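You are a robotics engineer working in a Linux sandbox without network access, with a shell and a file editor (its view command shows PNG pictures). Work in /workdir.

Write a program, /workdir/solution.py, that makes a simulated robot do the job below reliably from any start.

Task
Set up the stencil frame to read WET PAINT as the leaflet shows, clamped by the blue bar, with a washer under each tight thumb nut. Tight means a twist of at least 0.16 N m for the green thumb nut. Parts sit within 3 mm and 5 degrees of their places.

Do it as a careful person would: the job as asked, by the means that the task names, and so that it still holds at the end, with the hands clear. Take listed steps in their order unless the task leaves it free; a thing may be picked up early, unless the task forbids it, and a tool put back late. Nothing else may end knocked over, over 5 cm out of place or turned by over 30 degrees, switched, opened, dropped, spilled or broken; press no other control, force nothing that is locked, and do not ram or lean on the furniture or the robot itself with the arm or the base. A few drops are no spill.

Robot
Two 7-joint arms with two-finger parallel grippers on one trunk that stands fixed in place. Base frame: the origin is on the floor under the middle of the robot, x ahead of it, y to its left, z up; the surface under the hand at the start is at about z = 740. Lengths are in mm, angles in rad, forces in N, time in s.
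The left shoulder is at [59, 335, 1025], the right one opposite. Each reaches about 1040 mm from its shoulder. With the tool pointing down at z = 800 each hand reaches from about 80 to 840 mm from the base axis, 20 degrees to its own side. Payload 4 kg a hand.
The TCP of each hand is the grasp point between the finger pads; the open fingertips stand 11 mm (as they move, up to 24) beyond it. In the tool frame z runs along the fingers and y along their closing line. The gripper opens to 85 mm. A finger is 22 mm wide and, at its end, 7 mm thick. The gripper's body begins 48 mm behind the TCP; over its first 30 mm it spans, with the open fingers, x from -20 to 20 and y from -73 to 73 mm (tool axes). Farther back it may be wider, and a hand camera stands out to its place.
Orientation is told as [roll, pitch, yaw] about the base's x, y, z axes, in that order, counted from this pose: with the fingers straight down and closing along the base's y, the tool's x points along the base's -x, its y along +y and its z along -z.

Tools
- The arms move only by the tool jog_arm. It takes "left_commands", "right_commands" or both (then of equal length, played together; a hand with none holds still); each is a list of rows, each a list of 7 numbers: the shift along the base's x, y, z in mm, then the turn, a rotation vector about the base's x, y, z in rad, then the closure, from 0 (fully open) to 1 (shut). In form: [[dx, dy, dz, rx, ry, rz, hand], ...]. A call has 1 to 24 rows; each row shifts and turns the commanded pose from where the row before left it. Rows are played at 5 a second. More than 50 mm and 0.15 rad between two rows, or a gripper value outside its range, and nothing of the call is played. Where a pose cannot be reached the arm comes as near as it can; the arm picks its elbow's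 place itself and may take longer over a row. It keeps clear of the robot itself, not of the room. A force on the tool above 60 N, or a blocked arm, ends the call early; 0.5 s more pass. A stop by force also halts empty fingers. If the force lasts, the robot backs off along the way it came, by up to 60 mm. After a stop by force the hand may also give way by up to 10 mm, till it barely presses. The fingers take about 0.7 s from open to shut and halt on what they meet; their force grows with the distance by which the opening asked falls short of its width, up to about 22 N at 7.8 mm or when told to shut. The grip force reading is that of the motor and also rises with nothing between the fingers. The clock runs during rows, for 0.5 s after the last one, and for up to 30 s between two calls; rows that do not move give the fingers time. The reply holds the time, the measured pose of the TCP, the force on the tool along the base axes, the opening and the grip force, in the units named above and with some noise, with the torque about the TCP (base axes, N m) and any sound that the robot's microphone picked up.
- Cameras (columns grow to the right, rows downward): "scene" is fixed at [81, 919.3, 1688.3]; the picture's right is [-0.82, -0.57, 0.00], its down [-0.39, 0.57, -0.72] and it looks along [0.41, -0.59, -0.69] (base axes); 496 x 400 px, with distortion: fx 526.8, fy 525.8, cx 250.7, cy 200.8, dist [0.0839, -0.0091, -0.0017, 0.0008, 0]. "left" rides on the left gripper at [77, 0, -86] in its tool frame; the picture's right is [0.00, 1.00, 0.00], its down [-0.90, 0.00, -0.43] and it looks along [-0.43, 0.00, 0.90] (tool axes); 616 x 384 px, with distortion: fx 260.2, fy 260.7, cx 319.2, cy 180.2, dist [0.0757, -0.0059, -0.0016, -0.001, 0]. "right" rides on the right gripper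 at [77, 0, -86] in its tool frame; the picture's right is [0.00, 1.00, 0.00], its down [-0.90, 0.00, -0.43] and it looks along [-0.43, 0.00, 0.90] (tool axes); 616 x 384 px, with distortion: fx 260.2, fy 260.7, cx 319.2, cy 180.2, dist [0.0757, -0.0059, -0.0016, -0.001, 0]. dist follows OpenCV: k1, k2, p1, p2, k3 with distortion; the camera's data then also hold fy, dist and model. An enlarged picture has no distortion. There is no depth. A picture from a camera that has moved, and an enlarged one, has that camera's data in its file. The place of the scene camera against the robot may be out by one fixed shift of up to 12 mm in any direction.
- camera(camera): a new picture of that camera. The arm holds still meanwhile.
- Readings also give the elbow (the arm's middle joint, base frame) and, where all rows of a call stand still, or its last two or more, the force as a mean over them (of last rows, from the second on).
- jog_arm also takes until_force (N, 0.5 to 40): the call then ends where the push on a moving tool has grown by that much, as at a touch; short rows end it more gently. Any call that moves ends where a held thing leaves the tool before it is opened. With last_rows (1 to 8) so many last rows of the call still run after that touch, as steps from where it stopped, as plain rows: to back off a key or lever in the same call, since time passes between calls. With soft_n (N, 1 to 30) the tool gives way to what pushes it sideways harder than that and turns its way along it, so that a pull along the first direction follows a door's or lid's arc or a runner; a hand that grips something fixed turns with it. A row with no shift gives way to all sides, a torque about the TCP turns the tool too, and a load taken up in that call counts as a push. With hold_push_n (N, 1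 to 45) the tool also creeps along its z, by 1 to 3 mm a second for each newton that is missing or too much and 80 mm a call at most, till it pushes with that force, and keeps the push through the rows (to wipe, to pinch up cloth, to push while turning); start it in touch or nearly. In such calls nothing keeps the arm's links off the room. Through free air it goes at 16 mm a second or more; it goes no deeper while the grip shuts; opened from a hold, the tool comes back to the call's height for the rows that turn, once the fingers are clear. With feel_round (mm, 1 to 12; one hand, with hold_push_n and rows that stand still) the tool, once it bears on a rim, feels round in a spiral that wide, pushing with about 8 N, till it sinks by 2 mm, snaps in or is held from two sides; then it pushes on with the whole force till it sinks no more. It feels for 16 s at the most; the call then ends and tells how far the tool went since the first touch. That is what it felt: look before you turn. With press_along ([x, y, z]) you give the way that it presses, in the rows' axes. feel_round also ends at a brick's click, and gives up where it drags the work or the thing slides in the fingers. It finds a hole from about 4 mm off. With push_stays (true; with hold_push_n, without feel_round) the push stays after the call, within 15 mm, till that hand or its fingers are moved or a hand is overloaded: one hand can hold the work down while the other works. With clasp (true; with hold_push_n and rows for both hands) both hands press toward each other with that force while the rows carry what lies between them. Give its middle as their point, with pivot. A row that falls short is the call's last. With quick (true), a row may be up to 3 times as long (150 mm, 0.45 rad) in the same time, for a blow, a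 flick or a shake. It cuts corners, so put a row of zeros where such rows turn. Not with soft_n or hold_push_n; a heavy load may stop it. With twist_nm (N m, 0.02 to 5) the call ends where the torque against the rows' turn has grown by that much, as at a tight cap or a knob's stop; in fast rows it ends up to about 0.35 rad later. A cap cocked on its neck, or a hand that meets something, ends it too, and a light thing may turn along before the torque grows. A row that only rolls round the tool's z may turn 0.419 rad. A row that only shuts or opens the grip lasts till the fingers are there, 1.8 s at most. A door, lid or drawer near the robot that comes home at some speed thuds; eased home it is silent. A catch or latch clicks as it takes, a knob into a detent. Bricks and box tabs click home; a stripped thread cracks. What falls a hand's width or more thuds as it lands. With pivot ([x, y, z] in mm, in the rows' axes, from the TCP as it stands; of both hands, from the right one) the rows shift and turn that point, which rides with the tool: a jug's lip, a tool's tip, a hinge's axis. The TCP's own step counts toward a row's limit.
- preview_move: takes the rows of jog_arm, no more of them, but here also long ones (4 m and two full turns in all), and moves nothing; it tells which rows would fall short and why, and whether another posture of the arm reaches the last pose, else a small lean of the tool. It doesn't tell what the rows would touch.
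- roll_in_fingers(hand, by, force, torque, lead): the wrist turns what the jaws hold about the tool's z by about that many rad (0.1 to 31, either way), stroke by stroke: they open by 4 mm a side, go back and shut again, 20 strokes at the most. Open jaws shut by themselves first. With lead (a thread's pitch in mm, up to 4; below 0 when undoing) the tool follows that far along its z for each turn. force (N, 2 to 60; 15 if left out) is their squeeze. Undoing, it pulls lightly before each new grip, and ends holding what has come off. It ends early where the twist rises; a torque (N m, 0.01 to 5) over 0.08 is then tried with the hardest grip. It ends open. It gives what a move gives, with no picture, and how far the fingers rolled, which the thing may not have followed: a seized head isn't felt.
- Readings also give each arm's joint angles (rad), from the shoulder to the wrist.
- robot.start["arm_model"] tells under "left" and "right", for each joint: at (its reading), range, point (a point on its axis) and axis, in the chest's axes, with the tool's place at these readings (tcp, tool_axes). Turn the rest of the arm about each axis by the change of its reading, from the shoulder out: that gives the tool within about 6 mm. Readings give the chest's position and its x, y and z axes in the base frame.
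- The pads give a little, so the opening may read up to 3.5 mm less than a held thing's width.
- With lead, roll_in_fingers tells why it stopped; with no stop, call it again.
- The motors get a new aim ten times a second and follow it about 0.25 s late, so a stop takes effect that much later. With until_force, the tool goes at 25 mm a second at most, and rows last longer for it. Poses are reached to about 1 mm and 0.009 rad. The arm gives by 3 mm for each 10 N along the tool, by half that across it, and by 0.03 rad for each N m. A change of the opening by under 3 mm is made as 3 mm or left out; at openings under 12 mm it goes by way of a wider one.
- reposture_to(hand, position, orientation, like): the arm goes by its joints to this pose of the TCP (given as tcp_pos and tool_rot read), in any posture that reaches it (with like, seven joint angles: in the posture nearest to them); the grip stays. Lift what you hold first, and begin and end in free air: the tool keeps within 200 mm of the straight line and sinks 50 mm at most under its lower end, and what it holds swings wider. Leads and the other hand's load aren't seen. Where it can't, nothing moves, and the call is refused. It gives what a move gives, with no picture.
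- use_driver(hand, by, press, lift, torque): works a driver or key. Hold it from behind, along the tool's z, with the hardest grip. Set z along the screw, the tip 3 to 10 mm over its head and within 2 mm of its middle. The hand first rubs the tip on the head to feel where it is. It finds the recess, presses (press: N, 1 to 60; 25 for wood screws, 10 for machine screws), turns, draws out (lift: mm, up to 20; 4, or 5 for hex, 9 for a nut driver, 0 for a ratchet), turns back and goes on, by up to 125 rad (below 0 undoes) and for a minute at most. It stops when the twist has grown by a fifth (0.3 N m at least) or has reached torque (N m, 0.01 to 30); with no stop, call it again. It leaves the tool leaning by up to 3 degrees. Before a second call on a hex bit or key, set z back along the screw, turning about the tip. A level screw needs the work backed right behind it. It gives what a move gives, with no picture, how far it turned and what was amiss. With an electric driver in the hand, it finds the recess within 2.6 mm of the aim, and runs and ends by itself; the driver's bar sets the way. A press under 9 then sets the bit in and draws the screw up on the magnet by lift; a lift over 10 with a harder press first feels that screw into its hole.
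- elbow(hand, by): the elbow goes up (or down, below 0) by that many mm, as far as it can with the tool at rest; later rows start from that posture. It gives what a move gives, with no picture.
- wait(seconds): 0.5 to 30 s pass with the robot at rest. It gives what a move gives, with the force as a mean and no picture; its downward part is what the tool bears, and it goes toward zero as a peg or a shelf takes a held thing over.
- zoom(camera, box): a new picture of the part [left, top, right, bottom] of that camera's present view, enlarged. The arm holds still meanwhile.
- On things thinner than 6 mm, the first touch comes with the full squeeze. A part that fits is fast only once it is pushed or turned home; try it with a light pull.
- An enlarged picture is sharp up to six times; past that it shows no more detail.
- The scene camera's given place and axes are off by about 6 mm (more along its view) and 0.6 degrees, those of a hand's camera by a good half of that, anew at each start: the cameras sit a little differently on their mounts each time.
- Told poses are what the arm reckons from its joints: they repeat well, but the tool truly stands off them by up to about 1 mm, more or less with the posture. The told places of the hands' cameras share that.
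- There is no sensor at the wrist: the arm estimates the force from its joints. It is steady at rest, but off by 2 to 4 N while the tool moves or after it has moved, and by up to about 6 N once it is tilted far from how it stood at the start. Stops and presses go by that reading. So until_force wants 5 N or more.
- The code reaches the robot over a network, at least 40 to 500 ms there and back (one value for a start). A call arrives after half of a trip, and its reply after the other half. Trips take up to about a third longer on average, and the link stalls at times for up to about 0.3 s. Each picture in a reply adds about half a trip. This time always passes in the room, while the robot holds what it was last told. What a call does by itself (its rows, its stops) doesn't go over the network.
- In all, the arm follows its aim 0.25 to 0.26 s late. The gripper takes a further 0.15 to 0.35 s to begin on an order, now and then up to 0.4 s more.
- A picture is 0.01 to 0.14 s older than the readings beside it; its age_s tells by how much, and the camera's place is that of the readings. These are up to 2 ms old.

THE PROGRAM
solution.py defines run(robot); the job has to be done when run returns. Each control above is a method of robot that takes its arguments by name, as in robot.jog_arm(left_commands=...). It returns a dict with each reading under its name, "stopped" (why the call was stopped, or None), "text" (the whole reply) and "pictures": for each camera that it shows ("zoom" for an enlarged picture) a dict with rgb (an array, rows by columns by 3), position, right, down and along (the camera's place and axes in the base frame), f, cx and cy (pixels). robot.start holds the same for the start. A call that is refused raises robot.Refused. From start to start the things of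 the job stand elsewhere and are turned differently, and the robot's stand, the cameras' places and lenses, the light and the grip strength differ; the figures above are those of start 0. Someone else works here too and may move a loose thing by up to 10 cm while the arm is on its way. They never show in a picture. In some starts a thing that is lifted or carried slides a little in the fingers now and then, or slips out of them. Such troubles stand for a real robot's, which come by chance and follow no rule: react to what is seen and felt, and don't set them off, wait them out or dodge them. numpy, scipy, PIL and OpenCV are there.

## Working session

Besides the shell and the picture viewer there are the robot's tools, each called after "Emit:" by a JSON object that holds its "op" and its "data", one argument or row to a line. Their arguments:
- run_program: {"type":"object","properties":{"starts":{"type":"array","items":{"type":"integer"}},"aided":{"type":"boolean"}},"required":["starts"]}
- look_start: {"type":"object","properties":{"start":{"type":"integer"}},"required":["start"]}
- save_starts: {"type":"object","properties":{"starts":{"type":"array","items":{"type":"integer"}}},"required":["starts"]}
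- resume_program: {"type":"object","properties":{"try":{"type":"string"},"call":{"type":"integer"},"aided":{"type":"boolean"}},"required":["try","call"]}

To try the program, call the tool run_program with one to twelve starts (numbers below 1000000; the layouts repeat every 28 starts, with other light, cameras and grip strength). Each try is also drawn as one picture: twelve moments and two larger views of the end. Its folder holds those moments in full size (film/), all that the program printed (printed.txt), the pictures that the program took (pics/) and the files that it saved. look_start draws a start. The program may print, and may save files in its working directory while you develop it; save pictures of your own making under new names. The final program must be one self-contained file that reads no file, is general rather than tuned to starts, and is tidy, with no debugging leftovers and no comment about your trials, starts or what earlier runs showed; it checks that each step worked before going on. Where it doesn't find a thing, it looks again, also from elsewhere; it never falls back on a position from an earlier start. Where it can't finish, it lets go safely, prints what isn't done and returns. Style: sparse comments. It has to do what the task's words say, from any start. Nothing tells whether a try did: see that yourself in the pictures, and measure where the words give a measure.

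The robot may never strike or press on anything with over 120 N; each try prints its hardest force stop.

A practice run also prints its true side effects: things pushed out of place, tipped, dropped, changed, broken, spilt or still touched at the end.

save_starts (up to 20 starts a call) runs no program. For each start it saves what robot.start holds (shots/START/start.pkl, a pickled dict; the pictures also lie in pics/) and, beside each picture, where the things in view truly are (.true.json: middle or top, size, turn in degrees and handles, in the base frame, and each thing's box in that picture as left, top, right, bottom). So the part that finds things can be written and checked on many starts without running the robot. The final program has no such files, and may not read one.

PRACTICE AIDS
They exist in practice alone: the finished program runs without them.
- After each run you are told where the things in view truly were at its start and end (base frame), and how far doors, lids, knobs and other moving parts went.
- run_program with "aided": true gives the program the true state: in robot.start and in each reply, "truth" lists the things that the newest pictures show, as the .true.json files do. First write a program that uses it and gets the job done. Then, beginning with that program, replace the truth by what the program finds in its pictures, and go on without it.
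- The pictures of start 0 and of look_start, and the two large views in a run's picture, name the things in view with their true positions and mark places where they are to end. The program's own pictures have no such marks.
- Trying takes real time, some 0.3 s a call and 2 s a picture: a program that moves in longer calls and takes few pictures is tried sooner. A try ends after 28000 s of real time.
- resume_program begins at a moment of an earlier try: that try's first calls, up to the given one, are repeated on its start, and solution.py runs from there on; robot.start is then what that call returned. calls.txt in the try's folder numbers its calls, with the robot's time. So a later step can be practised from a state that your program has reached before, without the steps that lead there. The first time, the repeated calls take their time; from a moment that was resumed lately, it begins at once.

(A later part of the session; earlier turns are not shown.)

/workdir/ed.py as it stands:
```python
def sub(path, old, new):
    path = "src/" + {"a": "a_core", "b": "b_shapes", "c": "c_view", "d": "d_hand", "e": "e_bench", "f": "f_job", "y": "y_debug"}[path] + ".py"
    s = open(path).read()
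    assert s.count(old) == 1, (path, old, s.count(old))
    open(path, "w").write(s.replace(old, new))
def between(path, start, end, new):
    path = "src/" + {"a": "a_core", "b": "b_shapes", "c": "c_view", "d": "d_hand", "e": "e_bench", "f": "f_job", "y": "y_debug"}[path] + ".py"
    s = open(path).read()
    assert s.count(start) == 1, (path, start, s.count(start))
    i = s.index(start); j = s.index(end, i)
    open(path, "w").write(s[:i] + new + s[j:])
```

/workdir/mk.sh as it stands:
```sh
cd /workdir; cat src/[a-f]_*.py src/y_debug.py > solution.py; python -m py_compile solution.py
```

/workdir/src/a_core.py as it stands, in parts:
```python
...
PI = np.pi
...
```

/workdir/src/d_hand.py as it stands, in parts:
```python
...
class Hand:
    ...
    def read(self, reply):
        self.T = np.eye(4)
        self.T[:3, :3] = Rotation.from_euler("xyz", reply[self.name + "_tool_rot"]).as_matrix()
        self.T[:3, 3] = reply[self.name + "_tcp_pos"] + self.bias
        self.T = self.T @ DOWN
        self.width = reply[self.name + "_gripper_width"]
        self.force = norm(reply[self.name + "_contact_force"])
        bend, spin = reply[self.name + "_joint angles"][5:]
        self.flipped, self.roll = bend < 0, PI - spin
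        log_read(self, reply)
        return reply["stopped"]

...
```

Emit:
{"op": "resume_program", "data": {
  "try": "runs/040_start9",
  "call": 420,
  "aided": true
}}

```text
start 9: the program ran to its end; ended at 1383 s after 199 calls; force stops 0; side effects: none; picture: runs/043_start9/film.png
truly, at the start (base frame, mm): stencil frame middle [609.0, 67.0, 761.0], turned -92.0 degrees; letter stencil middle [751.0, -80.0, 748.0], turned -86.0 degrees; letter stencil middle [737.0, 205.0, 748.0], turned 95.0 degrees; letter stencil middle [731.0, -278.0, 748.0], turned 130.0 degrees; blank stencil middle [741.0, 66.0, 748.0], turned -87.0 degrees; letter stencil middle [719.0, 366.0, 748.0], turned -92.0 degrees; letter stencil middle [734.0, -184.0, 748.0], turned -78.0 degrees; letter stencil middle [753.0, 131.0, 748.0], turned -94.0 degrees; letter stencil middle [775.0, 286.0, 748.0], turned -90.0 degrees; letter stencil middle [730.0, 10.0, 748.0], turned -91.0 degrees; blue clamp bar middle [460.0, -50.0, 746.0], turned -97.0 degrees; steel washer middle [616.0, 338.0, 757.0], turned 83.0 degrees; steel washer middle [610.0, -237.0, 757.0], turned 107.0 degrees; green thumb nut middle [378.0, 273.0, 748.0], turned -67.0 degrees; green thumb nut middle [544.0, -257.0, 748.0], turned -120.0 degrees; orange end disc middle [570.0, -390.0, 745.0], turned 90.0 degrees
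truly, at the end (base frame, mm): stencil frame middle [608.0, 67.0, 761.0], turned -92.0 degrees; letter stencil middle [614.0, 215.0, 759.0], turned -93.0 degrees; letter stencil middle [612.0, 178.0, 759.0], turned -93.0 degrees; letter stencil middle [603.0, -81.0, 759.0], turned -93.0 degrees; blank stencil middle [609.0, 104.0, 759.0], turned -93.0 degrees; letter stencil middle [608.0, 68.0, 759.0], turned -92.0 degrees; letter stencil middle [607.0, 30.0, 759.0], turned -93.0 degrees; letter stencil middle [605.0, -7.0, 759.0], turned -93.0 degrees; letter stencil middle [604.0, -43.0, 759.0], turned -92.0 degrees; letter stencil middle [610.0, 142.0, 759.0], turned -92.0 degrees; blue clamp bar middle [626.0, 66.0, 759.0], turned -92.0 degrees; steel washer middle [633.0, 256.0, 766.0], turned -3.0 degrees; green thumb nut middle [618.0, -123.0, 775.0], turned 7.0 degrees; green thumb nut middle [633.0, 256.0, 775.0], turned 91.0 degrees; orange end disc middle [570.0, -390.0, 745.0], turned 90.0 degrees; narrow blue ring middle [580.0, -475.0, 746.0], turned 90.0 degrees
e [[-0.55, -0.23, -0.48]]
  roll 0.24 None 17.104 [ 0.  -0.3] 38.5
  roll 0.24 None 12.392 [ 0.  -0.5] 38.2
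  roll 0.24 None 1.92 [-1.1 -0.7] 38.2
  #28 frame r frame q1.00 s0.38 (0.9 -0.5 0.2 | 0.15 0.05 -0.04)
  #29 seated r nut q1.00 s0.65 (0.1 0.0 -0.6 | 0.10 0.36 -0.00)
  sits [[-0.05, -0.04, -0.6]]
  #30 frame r frame q1.00 s0.18 (-0.7 0.6 -0.1 | -0.01 0.01 0.00)
  #31 seated r nut q1.00 s0.67 (-0.1 -0.1 -0.8 | 0.44 0.00 -0.00)
  roll 0.1 the twist at the wrist rose to the torque asked for 7.522 [ 0.3 -0.4] 38.2
  #32 frame r frame q1.00 s0.26 (0.6 0.5 0.2 | -0.03 0.03 -0.00)
  #33 seated r nut q1.00 s0.67 (-0.1 0.0 -1.0 | 0.31 -0.10 -0.00)
  #34 frame l frame q1.00 s0.25 (-0.2 -0.9 0.1 | -0.04 -0.02 -0.05)
  #35 seated l nut q1.00 s0.67 (-0.1 -0.0 -0.5 | 0.14 -0.41 -0.00)
  roll 0.24 the twist at the wrist rose to the torque asked for 6.144 [-0.6  0.1] 38.9
  roll 0.36 the twist at the wrist rose to the torque asked for 0.471 [-0.8 -0.2] 38.9
  roll 0.36 the twist at the wrist rose to the torque asked for 0.017 [-1.2 -0. ] 38.9
  roll 0.36 the twist at the wrist rose to the torque asked for 0.017 [-1.6 -0.5] 39.2
  #36 frame l frame q1.00 s0.25 (-0.0 -0.5 0.3 | -0.01 -0.06 0.19)
  #37 seated l nut q1.00 s0.67 (-0.1 -0.0 -0.4 | 0.07 -0.34 -0.00)
  #38 frame r frame q1.00 s0.21 (-0.4 -0.0 -0.1 | -0.01 -0.01 0.04)
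  #39 seated r nut q1.00 s0.67 (-0.1 -0.0 -0.9 | 0.35 -0.17 -0.00)
  roll 0.24 the twist at the wrist rose to the torque asked for 0.0 [0.3 0.1] 38.2
  roll 0.36 the twist at the wrist rose to the torque asked for 0.017 [-0.   0.2] 38.2
  roll 0.36 the twist at the wrist rose to the torque asked for 0.017 [-0.1  0.2] 38.2
  roll 0.36 the twist at the wrist rose to the torque asked for 0.017 [-0.1  0.5] 38.5
  #40 frame r frame q1.00 s0.23 (0.2 -0.1 -0.3 | -0.01 -0.04 -0.17)
  #41 seated r nut q1.00 s0.67 (-0.1 -0.0 -1.0 | -0.12 -0.08 0.00)
  #42 frame l frame q1.00 s0.26 (0.3 -0.3 0.5 | 0.05 -0.12 0.02)
  #43 seated l nut q1.00 s0.67 (-0.1 -0.1 -0.5 | 0.50 -0.41 -0.00)
  roll 0.24 the twist at the wrist rose to the torque asked for 0.017 [-0.   0.6] 39.2
  roll 0.36 the twist at the wrist rose to the torque asked for 0.017 [-0.6  0.6] 38.2
  roll 0.36 the twist at the wrist rose to the torque asked for 0.017 [-0.8 -0.3] 38.2
  roll 0.36 the twist at the wrist rose to the torque asked for 0.017 [-0.8  0.2] 38.2
  #44 frame l frame q1.00 s0.26 (-0.2 -0.5 0.1 | -0.02 -0.04 0.00)
  #45 seated l nut q1.00 s0.67 (-0.1 -0.1 -0.3 | 0.37 -0.16 -0.00)
```

```bash
cd /workdir && grep -v "^  File\|^     \|Traceback\| frame [lr] " runs/043_start9/printed.txt | cut -c1-200 | head -80
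```

```text
PLAN nut (377.2 273.4 740.6 | -0.00 0.01 -3.51) (3, 'left', '(0.0 0.0 27.8 | 0.00 0.00 -60.00)')
  #1 examine l nut q1.00 s1.00 (377.1 273.4 741.2 | 0.05 0.02 0.00)
  pick (-0.4 -1.0 0.6 | -0.05 -0.05 0.39) 25.6
DROPPED
HELD nut width 0.0 of 25.6 at [433.8 269.9 792.3] before [377.1 272.7 791.8] None
TROUBLE Trouble the nut has left the fingers
  #2 examine l nut q1.00 s1.00 (405.2 271.2 740.8 | 0.05 -0.05 0.00)
RECORD nut (405.2 271.2 740.8 | 0.05 -0.05 0.00) [('green thumb nut', [406.0, 271.0, 748.0], [26.0, 26.0, 16.0])]
PLAN nut (405.2 271.2 740.8 | 0.05 -0.05 0.00) (2, 'left', '(0.0 0.0 27.8 | 0.00 0.00 -60.00)')
  #3 examine l nut q1.00 s1.00 (404.3 271.4 741.2 | 0.03 0.02 0.00)
  pick (-0.7 -0.3 0.4 | -0.01 0.14 0.22) 25.6
DROPPED
HELD nut width 0.0 of 25.6 at [447.2 269.5 792.9] before [404.3 271.8 792.8] None
TROUBLE Trouble the nut has left the fingers
  #4 examine l rest q0.68 s0.44 (615.8 338.4 740.3 | -0.03 -0.17 172.78)
  #5 examine l nut on its top q1.00 s1.00 (469.4 282.4 740.9 | -0.12 0.11 -0.00)
RECORD nut on its top (469.4 282.4 740.9 | -0.12 0.11 -0.00) [('green thumb nut', [470.0, 282.0, 748.0], [26.0, 26.0, 16.0])]
PLAN nut (541.6 -254.6 740.2 | -0.06 -0.07 5.27) (21, 'left', '(-2.9 1.7 27.5 | -5.73 -9.92 150.00)')
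  #6 examine l nut q1.00 s1.00 (544.3 -256.9 741.6 | 0.07 -0.03 -0.00)
  pick (0.3 -0.1 -0.7 | -0.00 0.18 0.21) 25.9
  #8 grip l nut q1.00 s0.73 (-0.0 -0.0 1.2 | 0.00 -0.39 0.00)
  miss [[-0.91, -0.66, -1.86]]
  #10 grip l nut q1.00 s0.73 (-0.2 0.0 -0.0 | 0.00 -0.07 0.02)
  miss [[-0.37, 0.05, 0.43]]
  #12 grip l nut q0.98 s0.73 (0.1 0.0 -0.1 | 0.00 -0.16 0.02)
  down False [[0.64, 0.03, 0.72]]
  roll 0.24 None 14.486 [ 0.  -0.2] 38.9
  roll 0.24 None 12.392 [-0.2 -0. ] 38.9
  roll 0.24 None 4.538 [0.  0.1] 38.9
  #14 seated l nut q1.00 s0.67 (0.1 -0.0 -0.1 | 0.02 0.20 0.00)
  sits [[0.09, 0.03, -0.12]]
PLAN nut (469.4 282.4 740.9 | -0.12 0.11 -0.00) (78, 'left', '(-7.9 -7.9 24.0 | 40.51 -40.51 -135.00)')
   steep left (460.6 274.2 813.8 | 40.36 -40.26 -134.93) ([1.552, 1.213, 1.068, 2.29, 0.204, 0.112, -1.888], [75.9, -66.0, 1167.2])
   steep left (462.0 275.1 810.1 | 40.33 -40.13 -134.93) ([1.543, 1.222, 1.061, 2.286, 0.201, 0.105, -1.89], [79.0, -67.2, 1164.0])
  #15 examine l nut on its top q1.00 s1.00 (469.0 283.0 741.6 | 0.10 0.00 0.00)
   steep left (461.1 275.6 782.9 | 40.58 -40.61 -134.91) ([1.538, 1.306, 1.016, 2.272, 0.154, 0.072, -1.923], [82.1, -77.0, 1130.0])
   steep left (461.4 275.0 765.6 | 40.63 -40.56 -134.88) ([1.531, 1.351, 0.986, 2.255, 0.126, 0.058, -1.941], [84.8, -80.9, 1112.0])
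   steep left (461.4 275.0 765.7 | 40.63 -40.56 -134.88) ([1.531, 1.349, 0.986, 2.257, 0.127, 0.058, -1.941], [84.8, -80.9, 1112.0])
  pick (0.2 0.3 0.1 | 0.00 0.05 -0.16) 25.6
   steep left (461.1 274.6 777.6 | 40.58 -40.61 -134.91) ([1.536, 1.318, 1.007, 2.265, 0.138, 0.07, -1.922], [83.2, -78.0, 1125.1])
SET nut on its top (436.5 240.8 763.0 | -33.35 -12.22 -69.88) 0.013464353374503357
   steep left (460.9 274.8 816.5 | 40.63 -40.56 -134.88) ([1.557, 1.218, 1.077, 2.292, 0.176, 0.112, -1.861], [74.1, -67.1, 1164.9])
   steep left (437.6 240.0 821.5 | -33.36 -12.21 -69.90) ([-0.422, 0.613, -0.236, 2.251, -1.192, 0.522, -0.569], [277.0, 434.0, 1370.0])
   steep left (436.7 240.4 778.0 | -33.40 -12.09 -69.94) ([-0.468, 0.754, -0.3, 2.262, -1.384, 0.421, -0.316], [312.9, 465.0, 1333.0])
   steep left (436.0 241.4 766.6 | -33.25 -12.17 -69.90) ([-0.48, 0.792, -0.312, 2.264, -1.449, 0.398, -0.232], [322.0, 473.1, 1321.1])
   steep left (435.9 241.2 766.6 | -33.25 -12.17 -69.90) ([-0.48, 0.794, -0.312, 2.264, -1.447, 0.398, -0.232], [322.0, 473.1, 1321.1])
   steep left (435.7 241.5 806.6 | -33.25 -12.17 -69.90) ([-0.44, 0.658, -0.255, 2.262, -1.25, 0.485, -0.485], [289.0, 444.1, 1358.9])
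   steep left (435.7 241.6 816.2 | -33.25 -12.17 -69.90) ([-0.429, 0.627, -0.239, 2.257, -1.208, 0.511, -0.539], [280.8, 437.0, 1367.0])
  #16 examine l nut on its side q0.81 s1.00 (446.3 222.0 740.1 | -0.76 -0.27 -70.17)
RECORD nut on its side (446.3 222.0 740.1 | -0.76 -0.27 -70.17) [('green thumb nut', [446.0, 225.0, 753.0], [26.0, 26.0, 16.0])]
PLAN nut (446.3 222.0 740.1 | -0.76 -0.27 -70.17) (9, 'left', '(14.2 0.0 24.5 | 0.00 57.30 0.00)')
   steep left (451.2 209.1 813.8 | 53.01 18.87 -70.06) ([0.99, 1.22, 0.726, 1.257, -0.016, 1.567, -2.314], [283.1, 2.0, 1165.1])
   steep left (451.2 209.2 809.4 | 53.31 19.22 -70.02) ([0.988, 1.232, 0.724, 1.248, -0.017, 1.571, -2.316], [285.0, 1.0, 1160.9])
  #17 examine l nut on its side q0.96 s1.00 (446.6 222.6 740.1 | -0.49 -0.17 -70.39)
   steep left (451.4 209.8 782.4 | 53.14 19.52 -70.25) ([0.977, 1.278, 0.709, 1.236, -0.038, 1.545, -2.328], [292.0, -1.1, 1141.9])
   steep left (450.8 209.7 765.6 | 53.45 18.65 -70.57) ([0.983, 1.306, 0.703, 1.236, -0.047, 1.517, -2.344], [292.2, -5.0, 1131.1])
   steep left (450.9 209.6 765.9 | 53.49 18.53 -70.63) ([0.983, 1.306, 0.703, 1.236, -0.047, 1.517, -2.344], [292.2, -5.0, 1131.1])
  pick (1.1 -0.3 -0.4 | -0.43 -0.16 0.01) 25.9
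   steep left (451.6 208.9 777.6 | 53.45 18.63 -70.52) ([0.986, 1.285, 0.709, 1.241, -0.038, 1.529, -2.335], [289.0, -4.1, 1139.0])
SET nut on its side (436.4 241.2 762.0 | -28.51 -10.45 -69.88) 0.20323543493044305
   steep left (450.7 209.1 818.1 | 53.75 18.65 -70.71) ([0.998, 1.218, 0.731, 1.257, -0.007, 1.576, -2.307], [281.0, 1.0, 1166.1])
  #18 examine l nut q1.00 s1.00 (440.8 231.3 740.8 | 0.04 -0.09 -0.00)
RECORD nut (440.8 231.3 740.8 | 0.04 -0.09 -0.00) [('green thumb nut', [441.0, 231.0, 748.0], [26.0, 26.0, 16.0])]
PLAN nut (440.8 231.3 740.8 | 0.04 -0.09 -0.00) (9, 'right', '(0.0 0.0 27.8 | 0.00 0.00 150.00)')
  #19 examine r nut q1.00 s1.00 (441.9 231.1 740.9 | 0.02 -0.06 0.00)
  pick (-0.4 -0.3 0.7 | -0.05 0.13 0.00) 25.6
  #21 grip r nut q1.00 s0.72 (-0.9 -0.2 0.5 | -0.00 -0.27 -0.00)
  miss [[1.6, -1.24, -0.16]]
  #23 grip r nut q1.00 s0.72 (-0.1 0.1 -0.2 | -0.00 -0.18 -0.00)
  miss [[-0.55, 0.08, -0.66]]
  #25 grip r nut q1.00 s0.72 (-0.0 0.0 0.0 | -0.00 -0.03 -0.00)
  miss [[-0.46, 0.14, -0.82]]
  #27 grip r nut q0.95 s0.72 (0.5 -0.0 -0.4 | 0.00 0.16 0.00)
  down False [[-0.55, -0.23, -0.48]]
  roll 0.24 None 17.104 [ 0.  -0.3] 38.5
  roll 0.24 None 12.392 [ 0.  -0.5] 38.2
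  roll 0.24 None 1.92 [-1.1 -0.7] 38.2
  #29 seated r nut q1.00 s0.65 (0.1 0.0 -0.6 | 0.10 0.36 -0.00)
  sits [[-0.05, -0.04, -0.6]]
  #31 seated r nut q1.00 s0.67 (-0.1 -0.1 -0.8 | 0.44 0.00 -0.00)
```

```bash
cd /workdir && python - <<'E'
from ed import *
sub("d", "self.flipped, self.roll = bend < 0, PI - spin", "self.flipped, self.roll = bend < -0.8, PI - spin")
E
rm -rf src_bak5; cp -r src src_bak5; sh mk.sh
```

```text
(no output)
```

Emit:
{"op": "run_program", "data": {
  "starts": [8,11,12,13]
}}

```text
start 8: the program ran to its end; ended at 1205 s after 540 calls; force stops 0; side effects: none; picture: runs/044_start8/film.png
truly, at the start (base frame, mm): stencil frame middle [615.0, 203.0, 761.0], turned -90.0 degrees; letter stencil middle [739.0, 58.0, 748.0], turned -90.0 degrees; letter stencil middle [733.0, 361.0, 748.0], turned -85.0 degrees; letter stencil middle [737.0, -69.0, 748.0], turned -111.0 degrees; blank stencil middle [719.0, 195.0, 748.0], turned -88.0 degrees; letter stencil middle [714.0, 528.0, 748.0], turned 21.0 degrees; letter stencil middle [735.0, 3.0, 748.0], turned -89.0 degrees; letter stencil middle [734.0, 249.0, 748.0], turned -90.0 degrees; letter stencil middle [733.0, 436.0, 748.0], turned -107.0 degrees; letter stencil middle [734.0, 118.0, 748.0], turned -83.0 degrees; blue clamp bar middle [541.0, 235.0, 746.0], turned -89.0 degrees; steel washer middle [597.0, 454.0, 757.0], turned 99.0 degrees; steel washer middle [637.0, -90.0, 757.0], turned 86.0 degrees; green thumb nut middle [519.0, 518.0, 748.0], turned 142.0 degrees; green thumb nut middle [467.0, 46.0, 748.0], turned -67.0 degrees; orange end disc middle [570.0, -240.0, 745.0], turned 90.0 degrees
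truly, at the end (base frame, mm): stencil frame middle [614.0, 203.0, 761.0], turned -91.0 degrees; letter stencil middle [615.0, 351.0, 759.0], turned -91.0 degrees; letter stencil middle [615.0, 314.0, 759.0], turned -91.0 degrees; letter stencil middle [612.0, 55.0, 759.0], turned -91.0 degrees; blank stencil middle [615.0, 240.0, 759.0], turned -90.0 degrees; letter stencil middle [614.0, 203.0, 759.0], turned -91.0 degrees; letter stencil middle [614.0, 166.0, 759.0], turned -90.0 degrees; letter stencil middle [613.0, 129.0, 759.0], turned -91.0 degrees; letter stencil middle [613.0, 92.0, 759.0], turned -91.0 degrees; letter stencil middle [614.0, 277.0, 759.0], turned -91.0 degrees; blue clamp bar middle [633.0, 203.0, 759.0], turned 90.0 degrees; steel washer middle [634.0, 392.0, 766.0], turned 0.0 degrees; green thumb nut middle [634.0, 393.0, 775.0], turned 91.0 degrees; green thumb nut middle [630.0, 13.0, 775.0], turned 34.0 degrees; narrow blue ring middle [530.0, -455.0, 746.0], turned 90.0 degrees; washer rest middle [597.0, 454.0, 748.0], turned -81.0 degrees
-0.1 | 0.01 0.02 -0.00)
  down False [[-0.25, -0.03, -0.63]]
  roll 0.24 None 17.628 [-0.3 -0.1] 38.4
  roll 0.24 None 12.741 [-0.4 -0.1] 38.1
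  roll 0.24 None 1.047 [-0.6  0. ] 38.1
  #184 frame l frame q1.00 s0.31 (-0.3 -0.3 0.2 | -0.01 0.03 -0.04)
  #185 seated l nut q1.00 s0.65 (0.1 0.0 -0.6 | -0.29 0.32 -0.00)
  sits [[0.08, -0.08, -0.58]]
  #186 frame l frame q1.00 s0.25 (0.1 0.2 -0.1 | 0.00 0.01 -0.07)
  #187 seated l nut q1.00 s0.67 (-0.1 -0.1 -0.5 | 0.36 0.09 -0.00)
  roll 0.1 the twist at the wrist rose to the torque asked for 7.871 [ 0.5 -0.1] 38.1
  #188 frame l frame q1.00 s0.39 (0.2 0.0 0.0 | 0.08 0.00 0.03)
  #189 seated l nut q1.00 s0.65 (0.1 0.0 -0.8 | -0.19 -0.01 0.00)
  #190 frame l frame q1.00 s0.19 (-0.4 -0.5 -0.0 | -0.01 0.01 -0.08)
  #191 seated l nut q1.00 s0.67 (-0.1 0.0 -0.5 | -0.03 -0.17 -0.00)
  roll 0.24 the twist at the wrist rose to the torque asked for 5.725 [-0.6  0.5] 37.8
  roll 0.36 None 1.204 [0.  0.4] 38.7
  roll 0.36 the twist at the wrist rose to the torque asked for 0.017 [0.  0.2] 38.1
  roll 0.36 the twist at the wrist rose to the torque asked for 0.017 [0.1 0.6] 38.4
  #192 frame l frame q1.00 s0.28 (-0.2 -0.1 -0.2 | -0.03 0.06 0.01)
  #193 seated l nut q1.00 s0.65 (-0.1 -0.0 -0.7 | 0.06 -0.27 0.00)
  #194 frame l frame q1.00 s0.21 (0.5 0.5 -0.1 | -0.00 0.00 0.03)
  #195 seated l nut q1.00 s0.67 (-0.1 -0.1 -0.8 | 0.49 -0.05 -0.00)
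  roll 0.24 the twist at the wrist rose to the torque asked for 0.017 [-0.1  0.1] 38.4
  roll 0.36 the twist at the wrist rose to the torque asked for 0.017 [-0.4 -0.2] 38.4
  roll 0.36 the twist at the wrist rose to the torque asked for 0.017 [-0.5  0.2] 38.4
  roll 0.36 the twist at the wrist rose to the torque asked for 0.017 [-0.3  0.6] 38.4
  #196 frame l frame q1.00 s0.17 (0.0 -0.5 0.0 | -0.08 0.02 -0.06)
  #197 seated l nut q1.00 s0.67 (-0.1 -0.1 -1.0 | 0.44 -0.18 -0.00)
  #198 frame l frame q1.00 s0.20 (-0.5 -0.0 -0.1 | -0.00 0.02 -0.09)
  #199 seated l nut q1.00 s0.67 (-0.1 0.0 -0.8 | -0.11 -0.31 -0.00)
  roll 0.24 the twist at the wrist rose to the torque asked for 0.017 [-0.8 -0.7] 39.0
  roll 0.36 the twist at the wrist rose to the torque asked for 0.035 [-1.1  0.1] 38.4
  roll 0.36 the twist at the wrist rose to the torque asked for 0.017 [-1.1  0.3] 38.4
  roll 0.36 the twist at the wrist rose to the torque asked for 0.017 [-1.   0.7] 38.4
  #200 frame l frame q1.00 s0.27 (-0.0 -0.3 -0.1 | -0.03 0.03 0.23)
  #201 seated l nut q1.00 s0.67 (-0.1 -0.0 -0.7 | 0.10 -0.28 0.00)

start 11: the program ran to its end; ended at 1235 s after 542 calls; force stops 0; side effects: none; picture: runs/044_start11/film.png
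truly, at the start (base frame, mm): stencil frame middle [603.0, 173.0, 761.0], turned -86.0 degrees; letter stencil middle [735.0, 12.0, 748.0], turned -84.0 degrees; letter stencil middle [718.0, 308.0, 748.0], turned -84.0 degrees; letter stencil middle [768.0, -179.0, 748.0], turned 108.0 degrees; blank stencil middle [735.0, 156.0, 748.0], turned -83.0 degrees; letter stencil middle [601.0, 507.0, 748.0], turned -117.0 degrees; letter stencil middle [726.0, -102.0, 748.0], turned -109.0 degrees; letter stencil middle [751.0, 217.0, 748.0], turned -88.0 degrees; letter stencil middle [750.0, 377.0, 748.0], turned -103.0 degrees; letter stencil middle [722.0, 91.0, 748.0], turned -84.0 degrees; blue clamp bar middle [436.0, 183.0, 746.0], turned -85.0 degrees; steel washer middle [690.0, 446.0, 757.0], turned 102.0 degrees; steel washer middle [557.0, -102.0, 757.0], turned 109.0 degrees; green thumb nut middle [470.0, 437.0, 748.0], turned -117.0 degrees; green thumb nut middle [473.0, -161.0, 748.0], turned 130.0 degrees; orange end disc middle [570.0, -290.0, 745.0], turned 90.0 degrees
truly, at the end (base frame, mm): stencil frame middle [603.0, 173.0, 761.0], turned -86.0 degrees; letter stencil middle [595.0, 321.0, 759.0], turned -87.0 degrees; letter stencil middle [597.0, 284.0, 759.0], turned -87.0 degrees; blank stencil middle [601.0, 210.0, 759.0], turned -86.0 degrees; letter stencil middle [603.0, 173.0, 759.0], turned -87.0 degrees; letter stencil middle [605.0, 137.0, 759.0], turned -86.0 degrees; letter stencil middle [598.0, 247.0, 759.0], turned -87.0 degrees; blue clamp bar middle [622.0, 175.0, 759.0], turned 94.0 degrees; green thumb nut middle [609.0, 364.0, 775.0], turned -166.0 degrees; narrow blue ring middle [530.0, -505.0, 746.0], turned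 90.0 degrees; narrow blue ring middle [580.0, -375.0, 746.0], turned 90.0 degrees; orange end disc middle [570.0, -290.0, 745.0], turned 90.0 degrees; long white spacer middle [660.0, -370.0, 750.0], turned 90.0 degrees
0.1 0.1 -0.1 | -0.01 0.01 0.07)
  #182 grip r nut q0.98 s0.73 (0.3 -0.1 -0.2 | 0.00 0.94 0.00)
  down False [[-0.6, -0.12, -0.06]]
  roll 0.24 None 16.581 [ 0.2 -0.4] 38.3
  roll 0.24 None 12.741 [0.4 0.1] 38.3
  roll 0.24 None 2.094 [ 0.3 -0.4] 38.3
  #183 frame r frame q1.00 s0.37 (0.3 -0.1 -0.2 | 0.09 -0.02 0.00)
  #184 seated r nut q1.00 s0.65 (0.0 0.0 -0.7 | 0.19 0.18 0.00)
  sits [[0.01, -0.02, -0.68]]
  #185 frame r frame q1.00 s0.19 (-0.1 0.2 0.0 | -0.00 0.01 0.01)
  #186 seated r nut q1.00 s0.67 (-0.1 -0.1 -0.6 | 0.29 -0.03 -0.00)
  roll 0.1 the twist at the wrist rose to the torque asked for 7.557 [-0.1  0.3] 38.3
  #187 frame r frame q1.00 s0.32 (-0.1 -0.1 0.1 | 0.01 0.04 0.02)
  #188 seated r nut q1.00 s0.67 (-0.1 0.0 -0.9 | 0.16 -0.16 0.00)
  #189 frame l frame q1.00 s0.26 (-0.1 0.0 0.0 | 0.03 -0.00 -0.04)
  #190 seated l nut q1.00 s0.67 (-0.1 -0.0 -0.3 | 0.10 -0.02 0.00)
  roll 0.24 the twist at the wrist rose to the torque asked for 6.248 [ 0.  -0.2] 38.3
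  roll 0.36 the twist at the wrist rose to the torque asked for 0.75 [0. 0.] 38.3
  roll 0.36 the twist at the wrist rose to the torque asked for 0.035 [0.3 0.7] 38.3
  roll 0.36 the twist at the wrist rose to the torque asked for 0.017 [0.1 0.3] 38.3
  #191 frame l frame q1.00 s0.28 (-0.0 0.1 0.0 | 0.01 0.02 -0.01)
  #192 seated l nut q1.00 s0.65 (-0.1 0.0 -0.6 | -0.09 -0.07 0.00)
  #193 frame l frame q1.00 s0.28 (0.2 -0.4 0.1 | 0.13 0.03 -0.05)
  #194 seated l nut q1.00 s0.67 (-0.1 -0.0 -0.8 | -0.00 -0.01 0.00)
  roll 0.24 the twist at the wrist rose to the torque asked for 0.035 [-0.1  0.4] 38.3
  roll 0.36 the twist at the wrist rose to the torque asked for 0.035 [-0.1  0.8] 38.3
  roll 0.36 None 1.204 [0.2 0.1] 38.9
  roll 0.36 the twist at the wrist rose to the torque asked for 0.367 [0.7 0.3] 39.1
  #195 frame l frame q1.00 s0.35 (-0.3 -0.4 0.1 | -0.05 -0.02 0.03)
  #196 seated l nut q1.00 s0.67 (-0.1 0.1 -0.7 | 0.04 -0.08 -0.00)
  #197 frame l frame q1.00 s0.20 (-0.2 0.7 0.3 | -0.15 -0.07 -0.03)
  #198 seated l nut q1.00 s0.67 (-0.1 0.1 -0.8 | -0.35 -0.25 0.00)
  roll 0.24 the twist at the wrist rose to the torque asked for 0.017 [0.1 0.4] 38.3
  roll 0.36 the twist at the wrist rose to the torque asked for 0.017 [0.5 0.7] 38.3
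  roll 0.36 None 1.204 [0.5 0.1] 38.9
  roll 0.36 the twist at the wrist rose to the torque asked for 0.297 [-0.1 -0.2] 39.1
  #199 frame l frame q1.00 s0.48 (0.2 -0.1 0.2 | 0.04 -0.01 -0.03)
  #200 seated l nut q1.00 s0.67 (-0.0 0.1 -1.0 | -0.05 -0.18 0.00)

start 12: the program ran to its end; ended at 1155 s after 597 calls; force stops 0; side effects: none; picture: runs/044_start12/film.png
truly, at the start (base frame, mm): stencil frame middle [566.0, 172.0, 761.0], turned -91.0 degrees; letter stencil middle [695.0, 17.0, 748.0], turned -99.0 degrees; letter stencil middle [677.0, 301.0, 748.0], turned -94.0 degrees; letter stencil middle [663.0, -193.0, 748.0], turned -112.0 degrees; blank stencil middle [688.0, 170.0, 748.0], turned -93.0 degrees; letter stencil middle [810.0, 484.0, 748.0], turned -117.0 degrees; letter stencil middle [670.0, -65.0, 748.0], turned -98.0 degrees; letter stencil middle [691.0, 233.0, 748.0], turned -90.0 degrees; letter stencil middle [701.0, 432.0, 748.0], turned -62.0 degrees; letter stencil middle [692.0, 107.0, 748.0], turned 81.0 degrees; blue clamp bar middle [419.0, 183.0, 746.0], turned 101.0 degrees; steel washer middle [583.0, 421.0, 757.0], turned 88.0 degrees; steel washer middle [577.0, -147.0, 757.0], turned 116.0 degrees; green thumb nut middle [403.0, 437.0, 748.0], turned -175.0 degrees; green thumb nut middle [472.0, -87.0, 748.0], turned -17.0 degrees; washer rest middle [577.0, -147.0, 748.0], turned -64.0 degrees
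truly, at the end (base frame, mm): stencil frame middle [566.0, 173.0, 761.0], turned -91.0 degrees; letter stencil middle [568.0, 321.0, 759.0], turned -91.0 degrees; letter stencil middle [568.0, 284.0, 759.0], turned -91.0 degrees; letter stencil middle [564.0, 25.0, 759.0], turned -91.0 degrees; blank stencil middle [567.0, 210.0, 759.0], turned -91.0 degrees; letter stencil middle [566.0, 173.0, 759.0], turned -91.0 degrees; letter stencil middle [565.0, 136.0, 759.0], turned -91.0 degrees; letter stencil middle [565.0, 99.0, 759.0], turned -92.0 degrees; letter stencil middle [565.0, 62.0, 759.0], turned -91.0 degrees; letter stencil middle [567.0, 247.0, 759.0], turned -91.0 degrees; blue clamp bar middle [584.0, 172.0, 759.0], turned 89.0 degrees; steel washer middle [588.0, 362.0, 766.0], turned 0.0 degrees; green thumb nut middle [587.0, 363.0, 775.0], turned -97.0 degrees; green thumb nut middle [581.0, -17.0, 775.0], turned 38.0 degrees; narrow blue ring middle [480.0, -505.0, 746.0], turned 90.0 degrees; narrow blue ring middle [530.0, -375.0, 746.0], turned 90.0 degrees
 | 0.01 0.16 -0.07)
  #194 grip r nut q1.00 s0.72 (-0.4 -0.2 1.2 | -0.00 0.62 -0.00)
  miss [[-0.24, 0.49, -1.19]]
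  #195 frame r frame q1.00 s0.17 (-0.0 -0.3 -0.0 | -0.01 0.01 -0.02)
  #196 grip r nut q1.00 s0.72 (-0.1 0.2 0.1 | -0.01 -0.27 0.00)
  miss [[-0.16, 0.48, -0.06]]
  #197 frame r frame q1.00 s0.13 (-0.2 0.2 -0.2 | 0.02 0.02 0.01)
  #198 grip r nut q1.00 s0.72 (0.1 -0.1 0.1 | 0.00 0.34 -0.00)
  down False [[-0.21, -0.13, -0.45]]
  roll 0.24 None 16.755 [ 0.7 -0.3] 38.4
  roll 0.24 None 12.566 [-0.  -0.4] 38.4
  roll 0.24 None 2.094 [-0.2 -0.6] 38.4
  #199 frame r frame q1.00 s0.36 (0.2 0.0 -0.1 | 0.06 -0.01 0.03)
  #200 seated r nut q1.00 s0.65 (0.1 0.0 -0.5 | 0.24 0.42 -0.00)
  sits [[-0.04, -0.08, -0.52]]
  #201 frame r frame q1.00 s0.25 (-0.4 -0.2 0.4 | -0.05 0.15 -0.00)
  #202 seated r nut q1.00 s0.67 (-0.1 -0.1 -0.5 | 0.36 -0.14 -0.00)
  roll 0.1 the twist at the wrist rose to the torque asked for 7.557 [ 0.2 -0. ] 38.4
  #203 frame r frame q1.00 s0.27 (0.1 -0.3 -0.4 | 0.01 -0.10 0.07)
  #204 seated r nut q1.00 s0.67 (-0.0 0.0 -0.7 | 0.38 0.01 0.00)
  #205 frame l frame q1.00 s0.18 (-0.1 0.5 0.0 | 0.01 0.01 -0.04)
  #206 seated l nut q1.00 s0.67 (-0.1 -0.1 -0.4 | 0.35 -0.42 0.00)
  roll 0.24 the twist at the wrist rose to the torque asked for 6.458 [-0.3  0.2] 38.4
  roll 0.36 None 1.204 [-0.5  0.2] 38.4
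  roll 0.36 None 1.204 [-0.6  0.5] 38.4
  roll 0.36 None 1.187 [-0.3  0.2] 38.4
  #207 frame l frame q1.00 s0.32 (-0.1 0.1 -0.0 | 0.01 0.02 -0.04)
  #208 seated l nut q1.00 s0.65 (-0.1 0.1 -1.0 | -0.11 -0.28 -0.00)
  #209 frame l frame q1.00 s0.28 (-0.2 -0.4 0.2 | 0.06 0.08 -0.02)
  #210 seated l nut q1.00 s0.67 (-0.1 -0.0 -0.6 | -0.07 -0.04 0.00)
  roll 0.24 the twist at the wrist rose to the torque asked for 0.035 [ 0.1 -1. ] 38.4
  roll 0.36 None 1.204 [ 0.3 -0.3] 38.7
  roll 0.36 None 1.204 [-0.1 -0.1] 39.0
  roll 0.36 None 1.204 [ 0.1 -0.3] 39.7
  #211 frame l frame q1.00 s0.37 (0.5 0.1 0.0 | 0.08 -0.02 0.03)
  #212 seated l nut q1.00 s0.65 (0.1 -0.0 -0.7 | -0.18 0.10 0.00)
  #213 frame l frame q1.00 s0.26 (-0.1 0.2 -0.1 | 0.01 0.06 -0.02)
  #214 seated l nut q1.00 s0.67 (-0.1 -0.0 -0.4 | 0.03 -0.18 0.00)
  roll 0.24 the twist at the wrist rose to the torque asked for 0.297 [-0. -0.] 39.7
  roll 0.36 None 1.204 [0.4 0.3] 38.7
  roll 0.36 None 1.204 [-0.6  0.3] 39.7
  roll 0.36 None 1.204 [-0.2 -0. ] 38.7
  #215 frame l frame q1.00 s0.32 (-0.2 0.1 0.1 | 0.04 0.05 0.01)
  #216 seated l nut q1.00 s0.65 (-0.1 0.1 -0.9 | -0.35 -0.16 -0.00)

start 13: the program ran to its end; ended at 1158 s after 557 calls; force stops 0; side effects: none; picture: runs/044_start13/film.png
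truly, at the start (base frame, mm): stencil frame middle [573.0, 84.0, 761.0], turned 90.0 degrees; letter stencil middle [684.0, -74.0, 748.0], turned -96.0 degrees; letter stencil middle [689.0, 208.0, 748.0], turned -83.0 degrees; letter stencil middle [626.0, -295.0, 748.0], turned -105.0 degrees; blank stencil middle [674.0, 64.0, 748.0], turned -87.0 degrees; letter stencil middle [689.0, 386.0, 748.0], turned 88.0 degrees; letter stencil middle [670.0, -167.0, 748.0], turned -96.0 degrees; letter stencil middle [682.0, 122.0, 748.0], turned -90.0 degrees; letter stencil middle [680.0, 292.0, 748.0], turned -89.0 degrees; letter stencil middle [675.0, -9.0, 748.0], turned -87.0 degrees; blue clamp bar middle [357.0, -6.0, 746.0], turned -52.0 degrees; steel washer middle [583.0, 347.0, 757.0], turned 100.0 degrees; steel washer middle [620.0, -230.0, 757.0], turned 93.0 degrees; green thumb nut middle [475.0, 254.0, 748.0], turned -25.0 degrees; green thumb nut middle [507.0, -236.0, 748.0], turned 121.0 degrees; stencil leaflet middle [852.0, 74.0, 873.0], turned -92.0 degrees
truly, at the end (base frame, mm): stencil frame middle [572.0, 84.0, 761.0], turned 90.0 degrees; letter stencil middle [572.0, -64.0, 759.0], turned 90.0 degrees; letter stencil middle [572.0, -27.0, 759.0], turned 90.0 degrees; letter stencil middle [571.0, 232.0, 759.0], turned 90.0 degrees; blank stencil middle [572.0, 46.0, 759.0], turned 90.0 degrees; letter stencil middle [572.0, 83.0, 759.0], turned 90.0 degrees; letter stencil middle [572.0, 121.0, 759.0], turned 90.0 degrees; letter stencil middle [571.0, 157.0, 759.0], turned 90.0 degrees; letter stencil middle [571.0, 195.0, 759.0], turned 90.0 degrees; letter stencil middle [572.0, 9.0, 759.0], turned 90.0 degrees; blue clamp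 bar middle [553.0, 84.0, 759.0], turned 90.0 degrees; steel washer middle [553.0, 273.0, 766.0], turned 0.0 degrees; steel washer middle [553.0, -106.0, 766.0], turned -180.0 degrees; green thumb nut middle [553.0, 274.0, 775.0], turned 119.0 degrees; green thumb nut middle [554.0, -106.0, 775.0], turned -142.0 degrees; orange end disc middle [520.0, -390.0, 745.0], turned 90.0 degrees
[-0.16, -0.12, -0.52]]
  roll 0.24 None 14.661 [ 0.2 -0.6] 38.8
  roll 0.24 None 12.566 [-0.4  0.1] 38.5
  roll 0.24 None 4.189 [-0.8 -0.3] 38.5
  #186 frame l frame q1.00 s0.20 (0.2 0.3 0.1 | -0.01 0.01 0.03)
  #187 seated l nut q1.00 s0.67 (0.0 0.1 -0.7 | -0.48 -0.18 -0.00)
  sits [[-0.07, -0.11, -0.71]]
  #188 frame l frame q1.00 s0.19 (-0.1 0.1 0.0 | -0.02 0.01 -0.06)
  #189 seated l nut q1.00 s0.67 (-0.1 -0.1 -0.8 | 0.34 -0.22 0.00)
  roll 0.1 the twist at the wrist rose to the torque asked for 7.871 [-0.4 -0.2] 38.5
  #190 frame l frame q1.00 s0.17 (-0.0 0.3 0.1 | -0.00 0.00 0.00)
  #191 seated l nut q1.00 s0.63 (-0.1 -0.1 -0.8 | 0.55 -0.53 0.00)
  #192 frame r frame q1.00 s0.20 (-0.7 -0.1 -0.1 | 0.03 0.01 0.01)
  #193 seated r nut q1.00 s0.67 (-0.1 -0.0 -0.4 | 0.08 -0.21 0.00)
  roll 0.24 the twist at the wrist rose to the torque asked for 6.091 [-0.1 -0.2] 38.8
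  roll 0.36 the twist at the wrist rose to the torque asked for 0.89 [-0.2 -0.3] 39.2
  roll 0.36 the twist at the wrist rose to the torque asked for 0.279 [-0.1 -0.2] 38.5
  roll 0.36 the twist at the wrist rose to the torque asked for 0.017 [0.4 0.1] 38.5
  #194 frame r frame q1.00 s0.34 (0.2 -0.3 0.1 | -0.01 -0.02 -0.13)
  #195 seated r nut q1.00 s0.65 (0.0 -0.0 -0.9 | -0.12 0.18 0.00)
  #196 frame l frame q1.00 s0.20 (0.6 0.4 0.0 | 0.01 -0.00 0.13)
  #197 seated l nut q1.00 s0.67 (-0.1 -0.1 -1.1 | 0.48 -0.28 0.00)
  roll 0.24 the twist at the wrist rose to the torque asked for 0.035 [-0.4  0.7] 38.5
  roll 0.36 the twist at the wrist rose to the torque asked for 0.017 [-0.4  0. ] 38.5
  roll 0.36 the twist at the wrist rose to the torque asked for 0.017 [-0.6  0.7] 38.5
  roll 0.36 the twist at the wrist rose to the torque asked for 0.017 [-1.  -0.4] 38.5
  #198 frame l frame q1.00 s0.16 (0.0 0.3 -0.1 | 0.07 -0.01 0.04)
  #199 seated l nut q1.00 s0.67 (-0.1 -0.1 -1.0 | 0.64 -0.14 -0.00)
  #200 frame r frame q0.98 s0.20 (-0.5 0.0 0.0 | 0.00 -0.02 0.05)
  #201 seated r nut q1.00 s0.67 (-0.1 -0.0 -0.6 | 0.18 -0.13 0.00)
  roll 0.24 the twist at the wrist rose to the torque asked for 0.0 [-0.4 -0.1] 38.5
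  roll 0.36 the twist at the wrist rose to the torque asked for 0.017 [-0.5 -0. ] 38.5
  roll 0.36 the twist at the wrist rose to the torque asked for 0.035 [-0.6  0.3] 38.5
  roll 0.36 the twist at the wrist rose to the torque asked for 0.017 [-0.6  0.5] 38.5
  #202 frame r frame q1.00 s0.27 (0.1 0.3 0.1 | 0.01 -0.04 -0.12)
  #203 seated r nut q1.00 s0.67 (-0.1 -0.0 -0.6 | 0.08 -0.03 0.00)
```

```bash
cd /workdir; cp solution.py sol_044.py; for s in 8 11 12 13; do echo == $s; grep -E "TROUBLE|HELD|STOP|DRAG|RECORD|SET|Stopped|UNWIND" runs/044_start$s/printed.txt | cut -c1-200; done; python - <<'E'
import cv2,numpy as np
cv2.imwrite("/tmp/a.jpg",np.vstack([np.hstack([cv2.imread(f"runs/044_start{s}/film.png")[600:,:640] for s in p]) for p in ((8,11),(12,13))]))
E
```

```text
== 8
== 11
DRAG [-60.62177826 -35.           0.        ] right (764.0 -179.2 765.4 | 2.46 -11.19 -119.37)
== 12
TROUBLE Trouble the bar won't line up
SET bar (475.2 171.6 768.6 | -0.66 0.48 -90.94) 0.018753936884969402
== 13
HELD P stencil width 0.0 of 2.1 at [635.7 248.2 792. ] before [689.5 387.2 791.3] stopped in row 4 (left hand): the held thing left the tool; the commanded pose is now the measured one
TROUBLE Trouble the P stencil has left the fingers
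TROUBLE Trouble the P stencil isn't as it was
SET stencil (378.0 -216.1 768.8 | 0.00 0.00 -89.86) 0.006007196595382491
```

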